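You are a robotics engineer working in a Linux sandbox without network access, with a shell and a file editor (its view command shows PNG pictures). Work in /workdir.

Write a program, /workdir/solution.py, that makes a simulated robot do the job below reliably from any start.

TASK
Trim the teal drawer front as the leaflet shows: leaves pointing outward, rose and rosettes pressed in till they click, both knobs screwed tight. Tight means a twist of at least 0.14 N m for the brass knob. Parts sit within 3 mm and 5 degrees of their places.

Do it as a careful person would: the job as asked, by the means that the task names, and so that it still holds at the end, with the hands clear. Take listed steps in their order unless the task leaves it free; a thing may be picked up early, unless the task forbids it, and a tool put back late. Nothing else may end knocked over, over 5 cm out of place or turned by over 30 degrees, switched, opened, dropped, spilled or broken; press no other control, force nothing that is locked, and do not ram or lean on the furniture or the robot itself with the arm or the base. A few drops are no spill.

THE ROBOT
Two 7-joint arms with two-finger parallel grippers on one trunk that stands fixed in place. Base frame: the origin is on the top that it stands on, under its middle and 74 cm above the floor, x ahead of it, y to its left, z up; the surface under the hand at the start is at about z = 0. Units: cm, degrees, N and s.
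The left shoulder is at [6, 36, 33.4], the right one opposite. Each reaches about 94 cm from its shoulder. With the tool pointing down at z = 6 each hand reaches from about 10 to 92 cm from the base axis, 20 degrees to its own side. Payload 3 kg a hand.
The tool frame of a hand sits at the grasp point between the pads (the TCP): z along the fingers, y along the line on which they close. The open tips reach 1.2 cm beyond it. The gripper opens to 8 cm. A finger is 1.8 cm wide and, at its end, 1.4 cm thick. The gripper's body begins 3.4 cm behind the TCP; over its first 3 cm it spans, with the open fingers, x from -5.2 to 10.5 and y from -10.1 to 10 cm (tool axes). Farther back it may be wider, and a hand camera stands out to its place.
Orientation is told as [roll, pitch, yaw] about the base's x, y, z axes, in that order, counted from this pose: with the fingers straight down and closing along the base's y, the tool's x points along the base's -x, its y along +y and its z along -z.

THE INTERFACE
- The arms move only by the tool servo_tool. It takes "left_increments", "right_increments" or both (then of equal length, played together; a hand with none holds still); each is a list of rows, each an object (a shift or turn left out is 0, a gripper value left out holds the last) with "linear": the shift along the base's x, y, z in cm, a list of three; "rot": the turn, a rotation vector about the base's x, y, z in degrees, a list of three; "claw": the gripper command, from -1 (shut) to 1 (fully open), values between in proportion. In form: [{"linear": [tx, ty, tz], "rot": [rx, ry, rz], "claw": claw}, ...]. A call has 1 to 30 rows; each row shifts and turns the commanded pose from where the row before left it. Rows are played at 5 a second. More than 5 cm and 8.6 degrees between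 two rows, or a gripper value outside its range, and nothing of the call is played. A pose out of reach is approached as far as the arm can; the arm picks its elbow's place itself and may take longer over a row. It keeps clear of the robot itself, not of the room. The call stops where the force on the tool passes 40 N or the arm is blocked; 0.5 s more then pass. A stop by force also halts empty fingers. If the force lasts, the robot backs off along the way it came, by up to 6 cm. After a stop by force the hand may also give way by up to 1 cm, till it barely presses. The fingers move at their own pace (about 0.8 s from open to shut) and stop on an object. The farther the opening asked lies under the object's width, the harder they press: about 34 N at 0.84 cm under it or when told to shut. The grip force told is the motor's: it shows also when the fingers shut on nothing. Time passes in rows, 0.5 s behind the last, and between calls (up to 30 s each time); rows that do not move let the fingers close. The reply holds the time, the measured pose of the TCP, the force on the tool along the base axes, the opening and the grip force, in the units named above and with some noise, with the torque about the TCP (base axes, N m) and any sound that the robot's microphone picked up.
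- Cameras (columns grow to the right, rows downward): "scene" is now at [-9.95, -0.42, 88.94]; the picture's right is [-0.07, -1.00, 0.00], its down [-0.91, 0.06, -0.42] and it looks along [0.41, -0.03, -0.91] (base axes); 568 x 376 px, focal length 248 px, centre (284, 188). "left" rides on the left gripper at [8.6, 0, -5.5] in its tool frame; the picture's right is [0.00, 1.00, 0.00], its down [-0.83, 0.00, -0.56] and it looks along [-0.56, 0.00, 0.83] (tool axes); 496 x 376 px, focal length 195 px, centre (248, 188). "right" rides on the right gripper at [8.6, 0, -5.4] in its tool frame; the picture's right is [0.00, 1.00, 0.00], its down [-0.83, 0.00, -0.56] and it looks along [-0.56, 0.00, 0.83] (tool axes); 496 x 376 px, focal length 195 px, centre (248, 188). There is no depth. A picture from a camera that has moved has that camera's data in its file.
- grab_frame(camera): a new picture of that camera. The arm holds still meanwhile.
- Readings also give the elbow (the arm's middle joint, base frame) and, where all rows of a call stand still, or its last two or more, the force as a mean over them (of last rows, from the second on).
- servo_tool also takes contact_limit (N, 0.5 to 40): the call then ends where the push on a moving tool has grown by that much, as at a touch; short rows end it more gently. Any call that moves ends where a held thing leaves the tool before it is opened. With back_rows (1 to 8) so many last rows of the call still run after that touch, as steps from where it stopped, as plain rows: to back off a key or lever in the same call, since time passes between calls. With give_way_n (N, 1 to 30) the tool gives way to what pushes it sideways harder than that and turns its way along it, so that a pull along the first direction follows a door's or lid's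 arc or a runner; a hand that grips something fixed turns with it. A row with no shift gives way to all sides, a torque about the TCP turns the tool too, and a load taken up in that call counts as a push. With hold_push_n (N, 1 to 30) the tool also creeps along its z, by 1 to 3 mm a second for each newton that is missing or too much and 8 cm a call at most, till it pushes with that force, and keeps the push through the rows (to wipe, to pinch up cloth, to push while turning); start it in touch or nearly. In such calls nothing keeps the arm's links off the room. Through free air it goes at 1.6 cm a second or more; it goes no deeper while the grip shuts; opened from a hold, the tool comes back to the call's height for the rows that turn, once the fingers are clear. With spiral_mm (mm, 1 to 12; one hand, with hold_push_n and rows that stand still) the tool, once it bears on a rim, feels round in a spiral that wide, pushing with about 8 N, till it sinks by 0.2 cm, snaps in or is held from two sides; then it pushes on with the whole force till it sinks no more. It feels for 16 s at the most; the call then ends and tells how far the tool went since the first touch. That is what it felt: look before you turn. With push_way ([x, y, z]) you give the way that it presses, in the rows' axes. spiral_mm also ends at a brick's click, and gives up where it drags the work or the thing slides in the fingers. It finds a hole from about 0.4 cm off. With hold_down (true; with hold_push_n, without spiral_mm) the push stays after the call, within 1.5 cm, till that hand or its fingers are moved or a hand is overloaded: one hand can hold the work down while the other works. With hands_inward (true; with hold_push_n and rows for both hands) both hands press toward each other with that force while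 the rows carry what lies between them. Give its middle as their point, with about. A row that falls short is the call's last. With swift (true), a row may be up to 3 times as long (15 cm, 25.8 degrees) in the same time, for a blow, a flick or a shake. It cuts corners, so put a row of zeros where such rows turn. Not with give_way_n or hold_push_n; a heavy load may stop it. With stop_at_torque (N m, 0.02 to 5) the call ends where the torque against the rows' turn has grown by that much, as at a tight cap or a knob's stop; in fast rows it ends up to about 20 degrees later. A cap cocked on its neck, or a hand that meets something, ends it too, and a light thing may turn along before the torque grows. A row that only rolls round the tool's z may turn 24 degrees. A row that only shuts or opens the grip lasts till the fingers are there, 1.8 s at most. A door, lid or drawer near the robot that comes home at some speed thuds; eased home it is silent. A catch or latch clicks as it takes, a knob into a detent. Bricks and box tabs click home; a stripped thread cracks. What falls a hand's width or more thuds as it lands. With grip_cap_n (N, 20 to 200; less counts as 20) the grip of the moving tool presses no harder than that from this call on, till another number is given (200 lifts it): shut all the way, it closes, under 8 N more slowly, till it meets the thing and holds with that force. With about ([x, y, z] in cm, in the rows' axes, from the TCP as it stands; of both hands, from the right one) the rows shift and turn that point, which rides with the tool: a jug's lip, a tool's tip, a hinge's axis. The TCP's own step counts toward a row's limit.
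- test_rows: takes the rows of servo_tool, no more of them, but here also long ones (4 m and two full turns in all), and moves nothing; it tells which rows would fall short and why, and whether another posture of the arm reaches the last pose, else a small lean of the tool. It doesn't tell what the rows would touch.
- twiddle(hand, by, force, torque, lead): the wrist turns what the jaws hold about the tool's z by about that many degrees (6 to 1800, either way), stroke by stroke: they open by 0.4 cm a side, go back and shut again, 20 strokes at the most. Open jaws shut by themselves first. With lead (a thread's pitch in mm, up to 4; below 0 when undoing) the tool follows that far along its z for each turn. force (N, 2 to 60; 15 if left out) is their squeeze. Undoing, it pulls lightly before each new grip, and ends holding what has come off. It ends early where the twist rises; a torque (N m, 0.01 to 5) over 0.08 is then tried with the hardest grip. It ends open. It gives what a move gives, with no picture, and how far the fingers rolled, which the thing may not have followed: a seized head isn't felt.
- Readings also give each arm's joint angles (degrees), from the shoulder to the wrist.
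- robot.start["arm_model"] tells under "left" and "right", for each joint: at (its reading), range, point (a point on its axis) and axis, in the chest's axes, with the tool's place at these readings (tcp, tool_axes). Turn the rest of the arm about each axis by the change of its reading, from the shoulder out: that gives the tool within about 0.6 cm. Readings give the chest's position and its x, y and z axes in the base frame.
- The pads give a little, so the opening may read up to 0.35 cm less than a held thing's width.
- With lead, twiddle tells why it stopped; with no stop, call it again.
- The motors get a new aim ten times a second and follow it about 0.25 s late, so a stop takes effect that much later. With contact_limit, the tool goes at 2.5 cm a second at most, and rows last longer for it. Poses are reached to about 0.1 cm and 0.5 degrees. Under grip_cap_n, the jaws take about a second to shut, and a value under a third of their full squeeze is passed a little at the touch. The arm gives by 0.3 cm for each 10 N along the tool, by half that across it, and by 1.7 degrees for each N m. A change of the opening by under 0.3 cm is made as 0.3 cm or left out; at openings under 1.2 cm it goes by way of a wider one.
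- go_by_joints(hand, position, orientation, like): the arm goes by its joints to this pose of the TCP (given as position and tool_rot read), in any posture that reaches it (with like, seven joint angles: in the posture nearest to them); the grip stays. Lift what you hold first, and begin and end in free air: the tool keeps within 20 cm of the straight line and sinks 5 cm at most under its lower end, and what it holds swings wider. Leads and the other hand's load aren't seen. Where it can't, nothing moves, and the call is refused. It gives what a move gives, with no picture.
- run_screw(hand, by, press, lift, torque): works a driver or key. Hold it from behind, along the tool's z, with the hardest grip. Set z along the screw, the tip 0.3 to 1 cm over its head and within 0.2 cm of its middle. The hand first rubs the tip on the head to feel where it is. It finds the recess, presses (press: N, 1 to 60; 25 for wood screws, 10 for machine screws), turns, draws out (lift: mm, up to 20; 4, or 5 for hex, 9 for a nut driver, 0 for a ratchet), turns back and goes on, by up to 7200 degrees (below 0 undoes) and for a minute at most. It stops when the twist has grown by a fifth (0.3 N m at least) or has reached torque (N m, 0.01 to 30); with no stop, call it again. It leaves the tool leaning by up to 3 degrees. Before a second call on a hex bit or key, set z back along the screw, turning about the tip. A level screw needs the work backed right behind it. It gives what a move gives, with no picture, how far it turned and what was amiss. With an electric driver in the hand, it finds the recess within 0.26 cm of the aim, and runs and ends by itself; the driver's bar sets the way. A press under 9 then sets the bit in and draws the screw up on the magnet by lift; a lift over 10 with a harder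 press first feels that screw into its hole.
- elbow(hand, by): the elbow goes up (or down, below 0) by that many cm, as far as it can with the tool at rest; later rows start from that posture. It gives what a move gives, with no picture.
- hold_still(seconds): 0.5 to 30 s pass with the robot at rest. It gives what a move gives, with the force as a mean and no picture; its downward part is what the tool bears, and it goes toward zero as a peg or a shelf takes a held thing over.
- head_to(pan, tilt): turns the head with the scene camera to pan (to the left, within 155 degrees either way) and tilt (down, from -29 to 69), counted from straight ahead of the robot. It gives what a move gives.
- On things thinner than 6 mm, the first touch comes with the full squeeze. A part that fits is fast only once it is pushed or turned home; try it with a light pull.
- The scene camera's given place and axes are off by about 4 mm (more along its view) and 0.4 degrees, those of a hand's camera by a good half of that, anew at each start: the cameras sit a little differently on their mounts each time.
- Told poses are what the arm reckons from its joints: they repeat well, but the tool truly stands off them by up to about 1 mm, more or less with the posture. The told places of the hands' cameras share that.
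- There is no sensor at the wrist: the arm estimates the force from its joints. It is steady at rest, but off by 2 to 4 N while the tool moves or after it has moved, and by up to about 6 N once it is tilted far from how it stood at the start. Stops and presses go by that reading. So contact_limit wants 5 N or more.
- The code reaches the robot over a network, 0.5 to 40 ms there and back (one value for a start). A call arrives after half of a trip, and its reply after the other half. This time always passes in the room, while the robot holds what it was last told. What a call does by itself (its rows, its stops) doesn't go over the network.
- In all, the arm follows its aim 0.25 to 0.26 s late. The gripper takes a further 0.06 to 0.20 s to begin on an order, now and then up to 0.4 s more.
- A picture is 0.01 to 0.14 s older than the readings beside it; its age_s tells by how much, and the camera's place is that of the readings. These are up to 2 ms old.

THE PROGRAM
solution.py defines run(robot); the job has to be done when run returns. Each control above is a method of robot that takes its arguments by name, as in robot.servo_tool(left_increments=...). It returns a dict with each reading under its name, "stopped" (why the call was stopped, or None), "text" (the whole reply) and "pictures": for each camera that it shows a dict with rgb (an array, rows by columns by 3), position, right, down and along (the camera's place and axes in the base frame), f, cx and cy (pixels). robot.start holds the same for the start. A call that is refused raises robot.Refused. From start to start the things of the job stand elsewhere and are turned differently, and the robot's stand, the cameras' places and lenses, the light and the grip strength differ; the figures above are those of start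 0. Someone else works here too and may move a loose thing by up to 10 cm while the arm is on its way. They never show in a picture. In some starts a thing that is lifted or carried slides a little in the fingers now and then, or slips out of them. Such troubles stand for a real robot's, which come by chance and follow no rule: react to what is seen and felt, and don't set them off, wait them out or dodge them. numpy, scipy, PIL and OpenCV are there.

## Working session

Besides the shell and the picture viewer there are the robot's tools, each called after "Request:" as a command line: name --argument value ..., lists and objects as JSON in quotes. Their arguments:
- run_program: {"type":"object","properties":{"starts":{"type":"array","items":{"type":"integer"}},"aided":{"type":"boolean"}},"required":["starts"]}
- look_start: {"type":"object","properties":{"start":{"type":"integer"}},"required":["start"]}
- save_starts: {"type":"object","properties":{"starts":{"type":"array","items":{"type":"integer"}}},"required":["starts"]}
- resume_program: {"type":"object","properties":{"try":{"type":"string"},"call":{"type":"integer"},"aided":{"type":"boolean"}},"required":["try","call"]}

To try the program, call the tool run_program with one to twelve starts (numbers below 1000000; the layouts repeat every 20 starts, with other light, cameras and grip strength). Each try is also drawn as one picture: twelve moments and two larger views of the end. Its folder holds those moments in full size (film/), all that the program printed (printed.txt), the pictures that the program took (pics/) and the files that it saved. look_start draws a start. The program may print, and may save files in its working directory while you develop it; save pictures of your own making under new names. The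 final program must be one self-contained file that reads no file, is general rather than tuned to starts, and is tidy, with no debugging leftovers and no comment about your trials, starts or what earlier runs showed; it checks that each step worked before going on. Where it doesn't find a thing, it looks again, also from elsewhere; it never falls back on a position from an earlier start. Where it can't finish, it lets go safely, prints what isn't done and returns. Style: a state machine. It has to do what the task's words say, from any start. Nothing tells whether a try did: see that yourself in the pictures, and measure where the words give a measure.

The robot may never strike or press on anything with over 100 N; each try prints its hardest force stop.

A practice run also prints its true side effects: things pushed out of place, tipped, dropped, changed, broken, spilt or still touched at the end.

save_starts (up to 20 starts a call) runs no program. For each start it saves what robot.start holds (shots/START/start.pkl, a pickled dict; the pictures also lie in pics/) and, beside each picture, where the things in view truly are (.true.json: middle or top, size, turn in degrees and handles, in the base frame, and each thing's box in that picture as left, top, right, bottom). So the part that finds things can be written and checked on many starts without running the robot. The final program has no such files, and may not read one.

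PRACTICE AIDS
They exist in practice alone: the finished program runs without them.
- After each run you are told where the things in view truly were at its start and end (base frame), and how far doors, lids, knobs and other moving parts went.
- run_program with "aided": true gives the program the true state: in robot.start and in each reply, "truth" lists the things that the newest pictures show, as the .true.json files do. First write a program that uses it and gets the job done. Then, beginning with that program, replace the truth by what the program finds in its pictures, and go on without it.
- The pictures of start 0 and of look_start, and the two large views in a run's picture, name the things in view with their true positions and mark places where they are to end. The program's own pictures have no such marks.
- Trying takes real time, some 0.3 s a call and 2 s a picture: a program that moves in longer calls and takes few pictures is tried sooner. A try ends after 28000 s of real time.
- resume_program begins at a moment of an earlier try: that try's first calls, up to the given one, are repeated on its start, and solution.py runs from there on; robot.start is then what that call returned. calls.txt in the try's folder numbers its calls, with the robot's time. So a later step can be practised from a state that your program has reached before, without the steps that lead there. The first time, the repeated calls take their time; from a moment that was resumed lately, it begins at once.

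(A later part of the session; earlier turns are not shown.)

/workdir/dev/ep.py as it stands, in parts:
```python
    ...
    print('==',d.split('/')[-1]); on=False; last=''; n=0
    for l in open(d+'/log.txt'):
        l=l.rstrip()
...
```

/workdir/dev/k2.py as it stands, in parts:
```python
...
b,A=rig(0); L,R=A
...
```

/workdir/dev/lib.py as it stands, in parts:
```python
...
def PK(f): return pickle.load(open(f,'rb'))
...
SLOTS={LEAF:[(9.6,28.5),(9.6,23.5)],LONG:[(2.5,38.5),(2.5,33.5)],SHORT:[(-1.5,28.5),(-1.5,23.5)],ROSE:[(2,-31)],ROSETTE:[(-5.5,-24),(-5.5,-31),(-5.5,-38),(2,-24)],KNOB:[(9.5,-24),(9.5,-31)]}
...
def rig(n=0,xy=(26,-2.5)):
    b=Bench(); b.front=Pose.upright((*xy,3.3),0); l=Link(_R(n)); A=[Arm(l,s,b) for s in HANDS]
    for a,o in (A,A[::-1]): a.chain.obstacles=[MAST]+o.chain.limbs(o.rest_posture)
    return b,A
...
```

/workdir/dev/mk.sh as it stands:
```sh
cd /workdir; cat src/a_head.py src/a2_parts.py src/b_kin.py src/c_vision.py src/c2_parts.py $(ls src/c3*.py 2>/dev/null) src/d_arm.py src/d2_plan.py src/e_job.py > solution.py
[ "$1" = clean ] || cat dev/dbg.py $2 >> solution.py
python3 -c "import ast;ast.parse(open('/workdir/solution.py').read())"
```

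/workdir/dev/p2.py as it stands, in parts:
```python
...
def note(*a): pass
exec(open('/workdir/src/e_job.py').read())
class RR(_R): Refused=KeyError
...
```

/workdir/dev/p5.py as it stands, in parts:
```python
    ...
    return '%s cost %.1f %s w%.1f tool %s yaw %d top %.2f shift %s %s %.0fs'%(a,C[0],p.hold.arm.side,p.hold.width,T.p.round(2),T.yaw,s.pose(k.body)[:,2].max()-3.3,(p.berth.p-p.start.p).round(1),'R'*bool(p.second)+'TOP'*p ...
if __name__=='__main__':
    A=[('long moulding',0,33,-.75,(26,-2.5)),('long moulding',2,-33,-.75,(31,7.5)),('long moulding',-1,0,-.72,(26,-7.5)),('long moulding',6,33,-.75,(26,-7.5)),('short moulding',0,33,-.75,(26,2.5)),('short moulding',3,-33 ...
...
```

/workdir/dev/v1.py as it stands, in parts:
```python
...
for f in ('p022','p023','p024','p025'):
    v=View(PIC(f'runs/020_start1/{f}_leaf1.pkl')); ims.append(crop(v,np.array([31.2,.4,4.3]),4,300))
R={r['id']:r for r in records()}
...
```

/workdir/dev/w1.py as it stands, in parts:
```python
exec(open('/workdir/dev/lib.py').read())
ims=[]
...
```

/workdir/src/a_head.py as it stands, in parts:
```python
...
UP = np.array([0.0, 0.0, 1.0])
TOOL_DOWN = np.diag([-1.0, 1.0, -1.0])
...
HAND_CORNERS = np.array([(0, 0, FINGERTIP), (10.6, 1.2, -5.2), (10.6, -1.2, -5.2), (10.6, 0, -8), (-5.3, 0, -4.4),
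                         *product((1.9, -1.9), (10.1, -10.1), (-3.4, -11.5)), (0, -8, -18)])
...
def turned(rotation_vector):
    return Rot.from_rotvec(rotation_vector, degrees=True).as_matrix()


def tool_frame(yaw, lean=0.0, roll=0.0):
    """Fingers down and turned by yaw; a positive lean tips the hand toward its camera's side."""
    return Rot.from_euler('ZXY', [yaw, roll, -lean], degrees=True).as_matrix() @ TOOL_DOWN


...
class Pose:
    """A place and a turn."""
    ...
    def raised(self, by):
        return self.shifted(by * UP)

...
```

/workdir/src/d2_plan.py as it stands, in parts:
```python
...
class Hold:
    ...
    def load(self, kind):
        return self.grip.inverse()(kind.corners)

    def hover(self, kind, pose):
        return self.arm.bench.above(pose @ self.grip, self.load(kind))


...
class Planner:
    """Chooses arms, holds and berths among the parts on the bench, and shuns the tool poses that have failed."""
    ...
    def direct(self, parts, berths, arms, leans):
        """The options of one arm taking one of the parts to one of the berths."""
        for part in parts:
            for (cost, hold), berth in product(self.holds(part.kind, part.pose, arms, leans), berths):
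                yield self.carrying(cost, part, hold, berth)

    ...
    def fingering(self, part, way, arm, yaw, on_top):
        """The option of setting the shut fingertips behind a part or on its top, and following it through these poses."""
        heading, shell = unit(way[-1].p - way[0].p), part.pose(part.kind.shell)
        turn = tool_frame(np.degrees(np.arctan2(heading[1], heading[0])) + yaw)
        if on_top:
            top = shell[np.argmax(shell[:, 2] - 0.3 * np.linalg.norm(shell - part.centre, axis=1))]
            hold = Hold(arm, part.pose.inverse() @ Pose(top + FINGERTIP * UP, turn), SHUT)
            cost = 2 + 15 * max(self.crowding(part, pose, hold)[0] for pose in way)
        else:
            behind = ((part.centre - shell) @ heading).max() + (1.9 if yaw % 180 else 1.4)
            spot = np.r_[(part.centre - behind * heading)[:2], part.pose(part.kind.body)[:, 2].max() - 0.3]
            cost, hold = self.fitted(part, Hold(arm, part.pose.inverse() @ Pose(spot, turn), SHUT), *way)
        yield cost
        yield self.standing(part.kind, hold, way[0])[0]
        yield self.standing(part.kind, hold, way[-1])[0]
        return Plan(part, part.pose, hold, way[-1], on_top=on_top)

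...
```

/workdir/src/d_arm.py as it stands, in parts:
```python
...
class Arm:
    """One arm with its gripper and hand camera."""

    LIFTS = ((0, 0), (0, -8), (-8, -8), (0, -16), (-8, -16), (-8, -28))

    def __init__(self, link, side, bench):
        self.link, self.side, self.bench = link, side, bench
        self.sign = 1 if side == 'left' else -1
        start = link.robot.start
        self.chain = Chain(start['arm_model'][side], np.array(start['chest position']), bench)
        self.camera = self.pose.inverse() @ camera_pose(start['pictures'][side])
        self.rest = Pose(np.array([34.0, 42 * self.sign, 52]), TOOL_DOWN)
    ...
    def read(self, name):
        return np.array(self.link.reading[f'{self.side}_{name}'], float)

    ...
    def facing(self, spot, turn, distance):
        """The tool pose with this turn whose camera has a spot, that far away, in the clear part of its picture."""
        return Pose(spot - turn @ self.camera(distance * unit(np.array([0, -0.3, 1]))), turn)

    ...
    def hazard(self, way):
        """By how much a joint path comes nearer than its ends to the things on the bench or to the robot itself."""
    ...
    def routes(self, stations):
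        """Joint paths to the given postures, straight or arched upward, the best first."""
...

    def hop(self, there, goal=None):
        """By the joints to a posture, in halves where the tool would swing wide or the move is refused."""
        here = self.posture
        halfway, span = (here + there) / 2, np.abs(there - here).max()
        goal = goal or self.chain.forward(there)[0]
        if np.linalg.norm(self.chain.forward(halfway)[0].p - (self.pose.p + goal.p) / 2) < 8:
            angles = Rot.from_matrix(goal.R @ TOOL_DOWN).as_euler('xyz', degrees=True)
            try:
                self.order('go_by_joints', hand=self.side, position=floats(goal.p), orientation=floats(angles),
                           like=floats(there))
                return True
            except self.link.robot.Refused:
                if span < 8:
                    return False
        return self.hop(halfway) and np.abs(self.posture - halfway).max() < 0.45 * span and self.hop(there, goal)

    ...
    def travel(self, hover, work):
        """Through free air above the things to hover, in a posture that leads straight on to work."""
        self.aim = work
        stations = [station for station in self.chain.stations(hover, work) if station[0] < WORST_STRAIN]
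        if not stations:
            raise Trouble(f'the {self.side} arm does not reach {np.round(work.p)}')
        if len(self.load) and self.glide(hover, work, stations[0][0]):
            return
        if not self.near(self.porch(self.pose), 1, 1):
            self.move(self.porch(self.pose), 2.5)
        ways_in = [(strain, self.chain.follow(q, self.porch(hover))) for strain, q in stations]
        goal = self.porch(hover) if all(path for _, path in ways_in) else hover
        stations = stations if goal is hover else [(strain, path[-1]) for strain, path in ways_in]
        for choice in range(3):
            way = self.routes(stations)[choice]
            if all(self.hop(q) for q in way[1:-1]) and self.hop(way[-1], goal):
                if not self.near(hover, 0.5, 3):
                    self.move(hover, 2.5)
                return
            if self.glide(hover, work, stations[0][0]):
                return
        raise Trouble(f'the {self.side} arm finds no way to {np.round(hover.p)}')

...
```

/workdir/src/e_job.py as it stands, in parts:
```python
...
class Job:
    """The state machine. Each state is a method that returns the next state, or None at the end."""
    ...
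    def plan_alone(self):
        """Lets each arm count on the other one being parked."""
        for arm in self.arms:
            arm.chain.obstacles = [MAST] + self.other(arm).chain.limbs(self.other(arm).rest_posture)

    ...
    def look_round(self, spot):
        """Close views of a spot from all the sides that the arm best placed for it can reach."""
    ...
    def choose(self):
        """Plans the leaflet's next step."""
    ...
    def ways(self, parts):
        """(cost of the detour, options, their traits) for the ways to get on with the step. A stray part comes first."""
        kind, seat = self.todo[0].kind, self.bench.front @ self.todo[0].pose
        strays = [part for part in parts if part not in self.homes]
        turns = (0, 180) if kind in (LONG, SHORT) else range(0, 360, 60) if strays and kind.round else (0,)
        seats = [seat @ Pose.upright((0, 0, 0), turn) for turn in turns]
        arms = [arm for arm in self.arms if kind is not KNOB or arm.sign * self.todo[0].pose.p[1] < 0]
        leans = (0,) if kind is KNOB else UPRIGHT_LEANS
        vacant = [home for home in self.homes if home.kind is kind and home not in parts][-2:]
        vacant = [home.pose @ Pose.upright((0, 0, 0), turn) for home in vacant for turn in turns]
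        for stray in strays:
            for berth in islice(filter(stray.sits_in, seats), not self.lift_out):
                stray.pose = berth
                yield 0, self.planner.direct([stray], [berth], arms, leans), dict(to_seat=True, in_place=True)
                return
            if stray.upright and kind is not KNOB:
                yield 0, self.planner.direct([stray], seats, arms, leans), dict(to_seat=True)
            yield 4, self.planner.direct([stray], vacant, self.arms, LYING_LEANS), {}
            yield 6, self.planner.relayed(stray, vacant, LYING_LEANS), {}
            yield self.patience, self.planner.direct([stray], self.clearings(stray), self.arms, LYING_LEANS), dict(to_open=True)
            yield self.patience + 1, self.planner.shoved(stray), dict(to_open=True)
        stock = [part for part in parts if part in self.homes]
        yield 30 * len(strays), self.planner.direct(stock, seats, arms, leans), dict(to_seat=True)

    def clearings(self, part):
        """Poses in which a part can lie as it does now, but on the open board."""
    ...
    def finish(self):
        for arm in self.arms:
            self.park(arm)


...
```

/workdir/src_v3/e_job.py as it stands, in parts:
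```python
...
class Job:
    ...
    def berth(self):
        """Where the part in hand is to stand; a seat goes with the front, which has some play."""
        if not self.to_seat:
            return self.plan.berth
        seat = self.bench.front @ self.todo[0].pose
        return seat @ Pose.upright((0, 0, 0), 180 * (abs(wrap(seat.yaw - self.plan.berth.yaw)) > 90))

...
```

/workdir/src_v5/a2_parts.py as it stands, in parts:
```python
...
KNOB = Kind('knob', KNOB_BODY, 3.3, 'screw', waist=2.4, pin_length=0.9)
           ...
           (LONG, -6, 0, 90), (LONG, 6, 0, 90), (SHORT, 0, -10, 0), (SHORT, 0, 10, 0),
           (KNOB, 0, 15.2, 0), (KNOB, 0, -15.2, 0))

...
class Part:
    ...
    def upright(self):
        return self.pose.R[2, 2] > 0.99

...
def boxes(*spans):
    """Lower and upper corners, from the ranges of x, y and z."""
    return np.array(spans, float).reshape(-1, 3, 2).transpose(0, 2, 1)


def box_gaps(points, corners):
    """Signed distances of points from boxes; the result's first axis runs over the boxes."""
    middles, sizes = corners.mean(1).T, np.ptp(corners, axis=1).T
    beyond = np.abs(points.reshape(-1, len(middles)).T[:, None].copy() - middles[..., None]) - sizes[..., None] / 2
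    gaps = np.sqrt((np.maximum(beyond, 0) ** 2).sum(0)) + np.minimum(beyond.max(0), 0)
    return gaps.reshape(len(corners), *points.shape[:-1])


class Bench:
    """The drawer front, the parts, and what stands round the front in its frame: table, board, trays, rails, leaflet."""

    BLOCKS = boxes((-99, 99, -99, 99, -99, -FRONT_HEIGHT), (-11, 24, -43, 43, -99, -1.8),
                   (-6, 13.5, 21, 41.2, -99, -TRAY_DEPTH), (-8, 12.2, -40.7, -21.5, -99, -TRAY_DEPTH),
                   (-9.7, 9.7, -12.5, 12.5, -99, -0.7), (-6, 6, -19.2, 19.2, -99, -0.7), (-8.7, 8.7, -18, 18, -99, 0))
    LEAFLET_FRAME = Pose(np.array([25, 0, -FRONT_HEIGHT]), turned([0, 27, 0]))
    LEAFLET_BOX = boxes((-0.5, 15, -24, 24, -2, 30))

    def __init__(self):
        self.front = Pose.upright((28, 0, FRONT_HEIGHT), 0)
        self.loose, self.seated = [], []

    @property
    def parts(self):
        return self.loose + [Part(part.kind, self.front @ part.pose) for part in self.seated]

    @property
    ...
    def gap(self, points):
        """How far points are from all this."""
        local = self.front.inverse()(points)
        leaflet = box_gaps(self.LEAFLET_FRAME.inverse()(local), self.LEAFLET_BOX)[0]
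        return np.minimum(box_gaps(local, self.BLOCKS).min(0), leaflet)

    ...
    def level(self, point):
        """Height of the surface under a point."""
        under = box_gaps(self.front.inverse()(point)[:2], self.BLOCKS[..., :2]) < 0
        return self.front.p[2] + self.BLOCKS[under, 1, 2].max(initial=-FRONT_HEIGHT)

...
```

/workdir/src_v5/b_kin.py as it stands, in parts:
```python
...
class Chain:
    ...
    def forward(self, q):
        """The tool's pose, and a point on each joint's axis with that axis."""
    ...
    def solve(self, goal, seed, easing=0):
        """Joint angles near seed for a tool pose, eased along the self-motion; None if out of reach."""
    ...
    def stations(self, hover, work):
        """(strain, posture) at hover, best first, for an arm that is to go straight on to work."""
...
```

View /workdir/v/a.png

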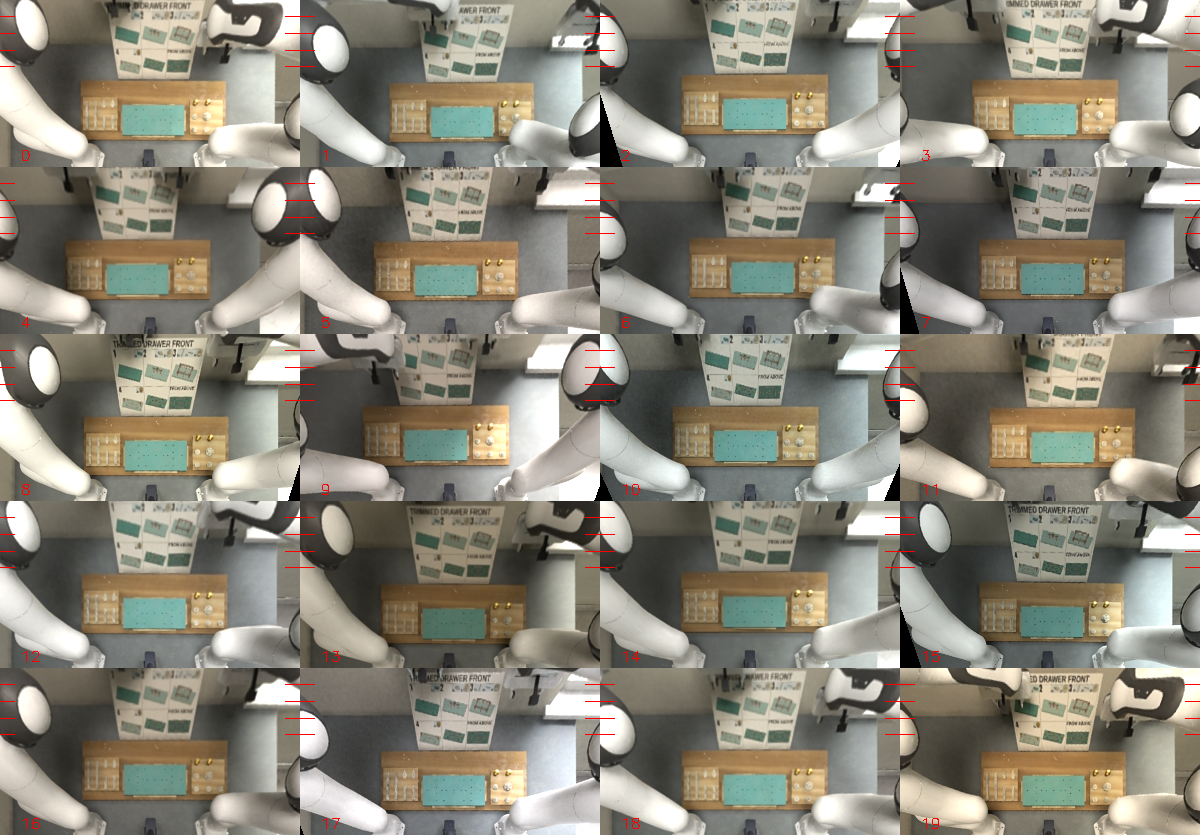

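```bash
cd /workdir; cat dev/dry.py; grep -B3 -A2 -E "go_by . (7[0-9]|6[6-9])\." runs/020_start[14]/log.txt | cut -c1-170 | sed 's#runs/020_##;s#/log.txt##'
```

```text
"""Dry run of solution.py on a fake robot that only moves (no physics, no pictures)."""
import pickle,sys,os,numpy as np
os.makedirs('/tmp/dry',exist_ok=True); os.chdir('/tmp/dry')
G={'__name__':'x'}; exec(open('/workdir/solution.py').read(),G); globals().update({k:v for k,v in G.items() if k not in ('__name__',)})
class Fake:
    class Refused(Exception): pass
    def __init__(s,n):
        s.start=pickle.load(open(f'/workdir/shots/{n}/start.pkl','rb')); s.r=dict(s.start,stopped=None,text='')
        s.C={h:Chain(s.start['arm_model'][h],np.array(s.start['chest position'])) for h in HANDS}
    def put(s,h,q):
        p=s.C[h].forward(q)[0]; s.r=dict(s.r); s.r[h+'_joint angles']=list(q); s.r[h+'_position']=list(p.p.round(2)); s.r[h+'_tool_rot']=list(Rot.from_matrix(p.R@TOOL_DOWN).as_euler('xyz',degrees=True).round(1)); return s.r
    def go_by_joints(s,hand,position,orientation,like): return s.put(hand,np.array(like))
    def servo_tool(s,**k):
        h='left' if 'left_increments' in k else 'right'; q=np.array(s.r[h+'_joint angles'],float)
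        for row in k[h+'_increments']:
            p=s.C[h].forward(q)[0]; g=Pose(p.p+row.get('linear',0),Rot.from_rotvec(row.get('rot',[0,0,0]),degrees=True).as_matrix()@p.R)
            q2=s.C[h].solve(g,q); q=q if q2 is None else q2
        return s.put(h,q)
    def grab_frame(s,camera): return dict(pictures=s.start['pictures'])
G['run'](Fake(sys.argv[1]))
start1-PLAN rosette5 right [ 20.52 -45.66   2.71] [ 0.07 -0.13  1.49] yaw 120 lean 8 second None berth [ 32.  -17.6   3.3] cpu 92
start1-217  401.9 servo r 31.54 2.14 9.75 | 0.5 -15.1 -148.7 F -1.3 1.5 -1.1 g 4.28 0.0   
start1-218  403.5 go_by r 59.05 5.87 39.3 | -4.6 31.7 -170.6 F 1.4 -1.6 -1.3 g 4.28 0.0 [40, 7, 0, 111, -20, 34, -137]  
start1:219  405.7 go_by r 71.01 -25.77 38.31 | -15.0 53.2 153.3 F 3.6 -2.7 -0.1 g 4.28 0.0 [26, 4, -21, 120, -77, 10, -84]  
start1-220  407.9 go_by r 54.9 -53.59 27.44 | -20.6 36.2 130.9 F 0.8 -1.1 0.4 g 4.28 0.0 [14, 1, -44, 129, -137, -14, -26]  
start1-221  409.7 go_by r 20.58 -45.75 9.91 | 0.1 -8.1 119.9 F -0.4 0.2 1.0 g 4.28 0.0 [12, 8, -57, 161, -158, -24, -6]  
--
start1-HOLES [[-0.0, 0.01, 0.0]]
start1-374  659.7 go_by r 64.3 -35.67 32.46 | 3.0 -44.9 -8.4 F 1.3 -1.9 -1.4 g 2.87 43.0 [-33, 8, 46, 116, 129, -20, -120]  
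start1-   REFUSED go_by_joints it found no way there; nothing moved [66.9 -5.8 41.9] [ 10.   7.  25. 115.  77.  -1. -45.]
start1:375  661.4 go_by r 68.85 -22.56 37.56 | 25.2 -51.3 -17.6 F 3.4 -1.7 -0.8 g 2.87 42.8 [-10, 8, 34, 116, 102, -11, -82]  
start1:376  662.9 go_by r 66.92 -5.75 41.97 | 43.6 -44.8 -18.8 F 4.4 -2.9 -1.6 g 2.87 42.8 [10, 7, 24, 115, 76, -1, -44]  
start1-377  665.4 go_by r 44.88 21.01 43.52 | 41.7 -18.6 -3.0 F 3.9 -1.3 -1.8 g 2.87 42.8 [50, 5, 6, 114, 24, 18, 32]  
start1-378  667.8 go_by r 26.06 7.81 11.23 | 0.2 -0.2 0.2 F -0.9 0.1 -1.1 g 2.87 42.8 [71, 12, -6, 141, 2, 26, 63]  
--
start4-PLAN long7 left [33.32 41.06  2.69] [0.   0.   1.35] yaw 0 lean 0 second None berth [24.9  7.6  3.3] cpu 23
start4-244  366.9 servo l 36.89 -2.31 9.82 | 0.1 0.0 -119.7 F 2.4 1.3 1.1 g 2.69 0.0   stops so far: 2, the hardest at 40 N
start4-245  368.6 go_by l 61.08 -7.73 39.53 | 32.1 -21.3 -108.4 F 1.2 1.3 0.1 g 2.69 0.0 [-5, 14, 45, 111, -6, 22, -62]  stops so far: 2, the hardest at 
start4:246  370.8 go_by l 73.04 17.04 41.02 | 37.7 -46.3 -77.6 F 3.0 2.6 0.3 g 2.69 0.0 [-26, 12, 48, 115, 58, 3, -100]  stops so far: 2, the hardest at 
start4-247  373.0 go_by l 64.45 42.89 31.61 | 19.1 -43.0 -19.1 F 2.8 2.5 0.5 g 2.69 0.1 [-47, 9, 53, 119, 120, -17, -137]  stops so far: 2, the hardest a
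start4-248  374.7 go_by l 33.28 41.07 9.76 | 0.1 0.1 0.1 F 2.5 2.8 2.2 g 2.69 0.0 [-55, 16, 53, 149, 148, -25, -152]  stops so far: 2, the hardest at 40 
```

```bash
cd /workdir; python3 - <<'E'
p='src/a2_parts.py'; s=open(p).read()
def rep(a,b):
    global s
    assert s.count(a)==1,(a,s.count(a)); s=s.replace(a,b)
rep("    LEAFLET_BOX = boxes((-0.5, 15, -24, 24, -2, 30))\n","    LEAFLET_BOX = boxes((-0.5, 15, -24, 24, -2, 30))\n    WALL = 45\n")
rep("return np.minimum(box_gaps(local, self.BLOCKS).min(0), leaflet)","return np.min([box_gaps(local, self.BLOCKS).min(0), leaflet, self.WALL - local[..., 0]], axis=0)")
rep("table, board, trays, rails, leaflet.","table, board, trays, rails, leaflet, wall.")
open(p,'w').write(s)
p='src/d2_plan.py'; s=open(p).read()
rep("cost = 2 + 15 * max(self.crowding","cost = 6 + 15 * max(self.crowding")
open(p,'w').write(s)
E
cat > dev/dry2.py <<'E'
"""Kinematic dry run of the nominal job plus look_round tours; reports the hazards of the routes taken."""
exec(open('/workdir/dev/lib.py').read())
from multiprocessing import Pool
def note(*a): pass
exec(open('/workdir/src/e_job.py').read())
class Fake:
    class Refused(Exception): pass
    def __init__(s,n):
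        s.start=PK(f'/workdir/shots/{n}/start.pkl'); s.r=dict(s.start,stopped=None,text=''); s.H=[]; s.n=0
    def put(s,h,q):
        p=s.A[h].chain.forward(q)[0]; s.r=dict(s.r); s.r[h+'_joint angles']=list(q); s.r[h+'_position']=list(p.p.round(2)); s.r[h+'_tool_rot']=list(Rot.from_matrix(p.R@TOOL_DOWN).as_euler('xyz',degrees=True).round(1)); return s.r
    def go_by_joints(s,hand,position,orientation,like):
        s.n+=1; s.way.append(np.array(like)); return s.put(hand,np.array(like))
    def servo_tool(s,**k):
        h='left' if 'left_increments' in k else 'right'; q=np.array(s.r[h+'_joint angles'],float); C=s.A[h].chain
        for row in k[h+'_increments']:
            p=C.forward(q)[0]; g=Pose(p.p+row.get('linear',0),turned(row.get('rot',[0,0,0]))@p.R)
            q2=C.solve(g,q); q=q if q2 is None else q2
        s.put(h,q)
        if len(s.way)<2: s.way=[q]
        return s.r
    def grab_frame(s,camera): return dict(pictures=s.start['pictures'])
_travel=Arm.travel
def travel(self,hover,work):
    f=self.link.robot; f.way=[self.posture]; t=time.time(); _travel(self,hover,work)
    if len(f.way)>1:
        path=np.vstack([np.linspace(a,b,int(np.abs(b-a).max()/5)+2) for a,b in zip(f.way,f.way[1:])])
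        c=np.array([self.chain.forward(q)[0](np.vstack([HAND_CORNERS,self.load])) for q in path])
        f.H.append((self.hazard(f.way),self.bench.gap(c).min(),c[...,0].max()-self.bench.front.p[0],time.time()-t,f.tag))
Arm.travel=travel
def one(a):
    i,xy=a; f=Fake(i); j=Job(f); f.A={a.side:a for a in j.arms}; b=j.bench; b.front=Pose.upright((*xy,3.3),0); f.way=[]; f.tag='nom'
    j.plan_alone()
    for a in j.arms: f.put(a.side,a.rest_posture)
    j.link.reading=f.r
    for arm in j.arms:
        for place,yaw in (((4,0,14),0),((0,-2*arm.sign,11),-90*arm.sign),((-3,0,12),180)): j.travel(arm,b.front@Pose(np.array(place,float),tool_frame(yaw)))
        j.travel(arm,b.front@Pose(np.array([6,31*arm.sign,15.]),tool_frame(0,-25)))
    j.homes=[Part(kk,b.front@Pose.upright((*p,-.6),0)) for kk,ps in SLOTS.items() for p in ps]; b.loose=list(j.homes); j.reference=[1]
    rng=np.random.default_rng(i)
    while j.todo:
        j.choose(); p=j.plan; h=p.hold; k=p.part.kind
        j.travel(h.arm,h.hover(k,p.start),p.start@h.grip); h.arm.load=h.load(k); h.arm.gripped=0
        j.travel(h.arm,h.hover(k,p.berth),p.berth@h.grip); h.arm.load=h.arm.load[:0]
        b.loose.remove(p.part); b.seated.append(j.todo.pop(0))
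    j.travel(j.arm,j.arm.facing(b.front.p,tool_frame(0,-22),22)); j.finish(); n=f.n
    f.tag='look'
    for _ in range(5):
        s=b.front((rng.uniform(-12,23),rng.uniform(-40,40),0)); s[2]=b.level(s)+1; j.look_round(s); j.finish()
    out=''
    for tag in ('nom','look'):
        H=np.array([h[:4] for h in f.H if h[4]==tag])
        out+=' | %s n%d haz %s gap %.1f x %.0f t %.0f'%(tag,len(H),np.sort(H[:,0])[::-1][:4].round(1),H[:,1].min(),H[:,2].max(),H[:,3].sum())
    return str(xy)+' hops %d'%n+out
if __name__=='__main__':
    with Pool(2) as P:
        for t in P.imap(one,list(enumerate(product((26,31),(-7.5,-2.5,2.5,7.5))))): print(t,flush=True)
E
export OMP_NUM_THREADS=1 OPENBLAS_NUM_THREADS=1; timeout 570 python3 dev/dry2.py
```

```text
multiprocessing.pool.RemoteTraceback: 
"""
Traceback (most recent call last):
  File "/workdir/dev/dry2.py", line 49, in one
    s=b.front((rng.uniform(-12,23),rng.uniform(-40,40),0)); s[2]=b.level(s)+1; j.look_round(s); j.finish()
                                                                               ~~~~~~~~~~~~^^^
  File "<string>", line 96, in look_round
  File "/workdir/src/d_arm.py", line 58, in look
    return View(self.link.picture(self.side), self.mount, self.bias)
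                ~~~~~~~~~~~~~~~~~^^^^^^^^^^^
  File "/workdir/src/d_arm.py", line 22, in picture
    return self.call('grab_frame', camera=camera)['pictures'][camera]
           ~~~~~~~~~^^^^^^^^^^^^^^^^^^^^^^^^^^^^^
  File "/workdir/src/d_arm.py", line 18, in call
    self.snaps += 'snap' in reply['text'].partition('heard')[2].split('\n')[0]
                            ~~~~~^^^^^^^^
KeyError: 'text'
"""

The above exception was the direct cause of the following exception:

Traceback (most recent call last):
  File "/workdir/dev/dry2.py", line 57, in <module>
    for t in P.imap(one,list(enumerate(product((26,31),(-7.5,-2.5,2.5,7.5))))): print(t,flush=True)
             ~~~~~~^^^^^^^^^^^^^^^^^^^^^^^^^^^^^^^^^^^^^^^^^^^^^^^^^^^^^^^^^^^
KeyError: 'text'
```

```bash
cd /workdir; sed -i "s/return dict(pictures=s.start\['pictures'\])/return dict(pictures=s.start['pictures'],text='')/" dev/dry2.py; export OMP_NUM_THREADS=1 OPENBLAS_NUM_THREADS=1; timeout 570 python3 dev/dry2.py
```

```text
(26, -7.5) hops 71 | nom n35 haz [1.1 0.8 0.  0. ] gap 1.9 x 40 t 4 | look n24 haz [3.2 0.  0.  0. ] gap -0.6 x 43 t 4
(26, -2.5) hops 52 | nom n31 haz [0.2 0.  0.  0. ] gap 2.7 x 41 t 3 | look n25 haz [0.3 0.  0.  0. ] gap 2.1 x 41 t 3
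(26, 2.5) hops 58 | nom n33 haz [1. 0. 0. 0.] gap 1.7 x 43 t 3 | look n25 haz [0. 0. 0. 0.] gap 2.9 x 42 t 3
(26, 7.5) hops 52 | nom n31 haz [1.1 0.  0.  0. ] gap 1.6 x 42 t 3 | look n25 haz [0.3 0.1 0.  0. ] gap 2.4 x 41 t 4multiprocessing.pool.RemoteTraceback: 
"""
Traceback (most recent call last):
  File "/workdir/dev/dry2.py", line 42, in one
    j.choose(); p=j.plan; h=p.hold; k=p.part.kind
    ~~~~~~~~^^
  File "<string>", line 185, in choose
Trouble: no hand can take the knob to its place
"""

The above exception was the direct cause of the following exception:

Traceback (most recent call last):
  File "/workdir/dev/dry2.py", line 57, in <module>
    for t in P.imap(one,list(enumerate(product((26,31),(-7.5,-2.5,2.5,7.5))))): print(t,flush=True)
             ~~~~~~^^^^^^^^^^^^^^^^^^^^^^^^^^^^^^^^^^^^^^^^^^^^^^^^^^^^^^^^^^^
Trouble: no hand can take the knob to its place
```

```bash
cd /workdir; python3 - <<'E'
import json,glob
for n in range(20):
    T=[t for f in glob.glob(f'shots/{n}/pics/*true.json') for t in (lambda j:j if isinstance(j,list) else j.get('things',j))(json.load(open(f)))]
    b=[t for t in T if 'carrying' in t['name']]; l=[t for t in T if 'leaflet' in t['name']]
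    print(n,b[0].get('centre',b[0]) if b else None,(l[0]['centre'],l[0]['yaw']) if l else '')
E
grep -h "PLAN knob" runs/020_start*/log.txt | cut -c1-150
```

```text
0 [32.5, -2.5, 1.4] ([61.5, -2.8, 13.3], -90.0)
1 [32.5, -7.5, 1.4] ([61.0, -7.5, 13.3], -90.0)
2 [37.5, -2.5, 1.4] ([66.4, -0.3, 13.3], -90.0)
3 [32.5, 2.5, 1.4] ([61.4, 1.4, 13.3], -91.0)
4 [37.5, 7.5, 1.4] ([66.0, 7.5, 13.3], -90.0)
5 [37.5, 2.5, 1.4] ([66.0, 2.5, 13.3], -90.0)
6 [37.5, -7.5, 1.4] ([66.0, -7.5, 13.3], -90.0)
7 [37.5, -2.5, 1.4] ([66.0, -2.5, 13.3], -90.0)
8 [32.5, -2.5, 1.4] ([61.0, -2.5, 13.3], -90.0)
9 [37.5, 7.5, 1.4] ([66.0, 7.5, 13.3], -90.0)
10 None ([66.0, 2.5, 13.3], -90.0)
11 [37.5, -7.5, 1.4] ([66.0, -7.5, 13.3], -90.0)
12 [37.5, -2.5, 1.4] ([66.0, -2.5, 13.3], -90.0)
13 [32.5, -2.5, 1.4] ([61.0, -2.5, 13.3], -90.0)
14 None ([66.0, -2.5, 13.3], -90.0)
15 None ([61.0, -2.5, 13.3], -90.0)
16 [37.5, -2.5, 1.4] ([66.0, -2.5, 13.3], -90.0)
17 [32.5, -2.5, 1.4] ([61.0, -2.5, 13.3], -90.0)
18 [32.5, -2.5, 1.4] ([61.0, -2.5, 13.3], -90.0)
19 [32.5, -2.5, 1.4] ([61.0, -2.5, 13.3], -90.0)
PLAN knob10 right [ 35.58 -38.59   2.71] [0.  0.  2.6] yaw 0 lean 0 second None berth [26.   7.7  3.3] cpu 115
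PLAN knob11 left [ 35.51 -31.62   2.71] [0.  0.  2.6] yaw 0 lean 0 second None berth [ 26.  -22.8   3.3] cpu 116
PLAN knob11 right [ 40.62 -26.62   2.66] [0.  0.  2.6] yaw 119 lean 0 second None berth [31.2 12.6  3.3] cpu 66
PLAN knob12 left [ 40.59 -33.59   2.66] [0.  0.  2.6] yaw -151 lean 0 second None berth [ 31.  -17.7   3.3] cpu 67
PLAN knob11 right [ 35.47 -21.47   2.8 ] [0.  0.  2.6] yaw 150 lean 0 second None berth [25.9 17.8  3.4] cpu 99
PLAN knob12 left [ 35.57 -28.45   2.8 ] [0.  0.  2.6] yaw 0 lean 0 second None berth [ 26.  -12.6   3.4] cpu 100
PLAN knob11 right [ 40.55 -16.67   2.73] [0.  0.  2.6] yaw 0 lean 0 second None berth [31.  22.7  3.3] cpu 55
PLAN knob12 left [ 40.59 -23.61   2.73] [0.  0.  2.6] yaw 0 lean 0 second None berth [31.1 -7.7  3.3] cpu 56
```

```bash
cd /workdir; cat > dev/k3.py <<'E'
exec(open('/workdir/dev/lib.py').read())
for xy in ((31,-7.5),(26,-7.5),(31,-2.5),(31,7.5),(26,2.5)):
    b,A=rig(6,xy); P=Planner(A,b)
    for arm in A:
        out=[]
        for name,p in (('near',(9.5,-24,-.6)),('far',(9.5,-31,-.6)),('seat-',(0,-15.2,0)),('seat+',(0,15.2,0))):
            r=[]
            for yaw in range(0,360,60):
                w=Pose(b.front(p)+2.6*UP,tool_frame(yaw)); r.append(min([s for s,_ in arm.chain.stations(w.raised(6),w)],default=99))
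            out.append('%s %.1f-%.1f'%(name,min(r),max(r)))
        print(xy,arm.side,*out,sep='  ')
E
export OMP_NUM_THREADS=1; python3 dev/k3.py
```

```text
(31, -7.5)  left  near 0.3-2.2  far 99.0-99.0  seat- 0.1-2.7  seat+ 0.6-1.6
(31, -7.5)  right  near 1.1-3.0  far 1.2-2.9  seat- 1.8-1.9  seat+ 0.2-0.9
(26, -7.5)  left  near 0.2-3.1  far 3.0-99.0  seat- 0.2-99.0  seat+ 1.2-3.5
(26, -7.5)  right  near 1.6-1.9  far 1.6-1.7  seat- 1.8-2.9  seat+ 0.2-1.4
(31, -2.5)  left  near 0.1-1.5  far 0.4-2.7  seat- 0.1-1.8  seat+ 1.3-2.1
(31, -2.5)  right  near 0.9-1.0  far 1.2-2.9  seat- 2.1-2.2  seat+ 0.1-1.2
(31, 7.5)  left  near 0.1-0.8  far 0.1-1.3  seat- 0.2-0.9  seat+ 1.7-1.8
(31, 7.5)  right  near 0.5-0.7  far 0.8-0.9  seat- 0.6-99.0  seat+ 0.1-2.6
(26, 2.5)  left  near 0.1-1.6  far 0.2-2.6  seat- 0.2-3.6  seat+ 1.6-1.7
(26, 2.5)  right  near 1.8-2.3  far 1.8-2.2  seat- 2.1-2.2  seat+ 0.1-3.1
```

```bash
cd /workdir; python3 - <<'E'
p='src/a2_parts.py'; s=open(p).read()
def rep(a,b):
    global s
    assert s.count(a)==1,(a,s.count(a)); s=s.replace(a,b)
rep("(KNOB, 0, 15.2, 0), (KNOB, 0, -15.2, 0))","(KNOB, 0, -15.2, 0), (KNOB, 0, 15.2, 0))")
open(p,'w').write(s)
p='src/e_job.py'; s=open(p).read()
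rep('''        yield 30 * len(strays), self.planner.direct(stock, seats, arms, leans), dict(to_seat=True)
''','''        yield 30 * len(strays), self.planner.direct(stock, seats, arms, leans), dict(to_seat=True)
        yield 30 * len(strays) + 10, self.planner.direct(stock, seats, self.arms, leans), dict(to_seat=True)
''')
open(p,'w').write(s)
p='src/d_arm.py'; s=open(p).read()
rep("LIFTS = ((0, 0), (0, -8), (-8, -8), (0, -16), (-8, -16), (-8, -28))","LIFTS = ((0, 0), (0, -8), (-8, -8), (-16, 0), (0, -16), (-8, -16), (-20, -10), (-8, -28))")
rep('''    def hop(self''','''    def bent(self, way):
        """The joint path with its inner postures varied till it is free of hazard, and what hazard is left."""
        least, rng = self.hazard(way), np.random.default_rng(0)
        inner = way[1:-1] or list(np.linspace(way[0], way[-1], 4)[1:-1])
        for _ in range(300):
            if least == 0:
                break
            steps = rng.normal(0, 9, (len(inner), 7)) * (rng.random(7) < 0.4)
            trial = list(np.clip(inner + steps, self.chain.low + 3, self.chain.high - 3))
            hazard = self.hazard([way[0], *trial, way[-1]])
            if hazard < least - 0.01 or hazard == 0:
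                least, inner, way = hazard, trial, [way[0], *trial, way[-1]]
        return way, least

    def hop(self''')
rep('''            way = self.routes(stations)[choice]
            if all(self.hop(q) for q in way[1:-1]) and self.hop(way[-1], goal):
''','''            way, hazard = self.bent(self.routes(stations)[choice])
            if hazard < 2 and all(self.hop(q) for q in way[1:-1]) and self.hop(way[-1], goal):
''')
open(p,'w').write(s)
E
export OMP_NUM_THREADS=1 OPENBLAS_NUM_THREADS=1; timeout 570 python3 dev/dry2.py
```

```text
(26, -7.5) hops 75 | nom n36 haz [0. 0. 0. 0.] gap 3.8 x 40 t 5 | look n24 haz [0. 0. 0. 0.] gap 4.0 x 40 t 5
(26, -2.5) hops 58 | nom n32 haz [0. 0. 0. 0.] gap 3.0 x 41 t 4 | look n25 haz [0.3 0.  0.  0. ] gap 2.1 x 41 t 4
(26, 2.5) hops 66 | nom n35 haz [0. 0. 0. 0.] gap 3.7 x 41 t 4 | look n25 haz [0. 0. 0. 0.] gap 2.9 x 41 t 4
(26, 7.5) hops 55 | nom n32 haz [0. 0. 0. 0.] gap 3.0 x 42 t 4 | look n25 haz [0. 0. 0. 0.] gap 3.2 x 41 t 5
(31, -7.5) hops 47 | nom n30 haz [0. 0. 0. 0.] gap 5.0 x 38 t 4 | look n25 haz [0. 0. 0. 0.] gap 2.2 x 42 t 4
(31, -2.5) hops 51 | nom n31 haz [0. 0. 0. 0.] gap 4.3 x 33 t 4 | look n25 haz [0. 0. 0. 0.] gap 4.2 x 39 t 4
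(31, 2.5) hops 58 | nom n33 haz [0. 0. 0. 0.] gap 3.3 x 39 t 4 | look n25 haz [0. 0. 0. 0.] gap 2.0 x 39 t 4
(31, 7.5) hops 57 | nom n31 haz [0. 0. 0. 0.] gap 4.0 x 41 t 4 | look n25 haz [0. 0. 0. 0.] gap 3.0 x 42 t 5
```

```bash
cd /workdir; bash dev/mk.sh
```

```text
(no output)
```

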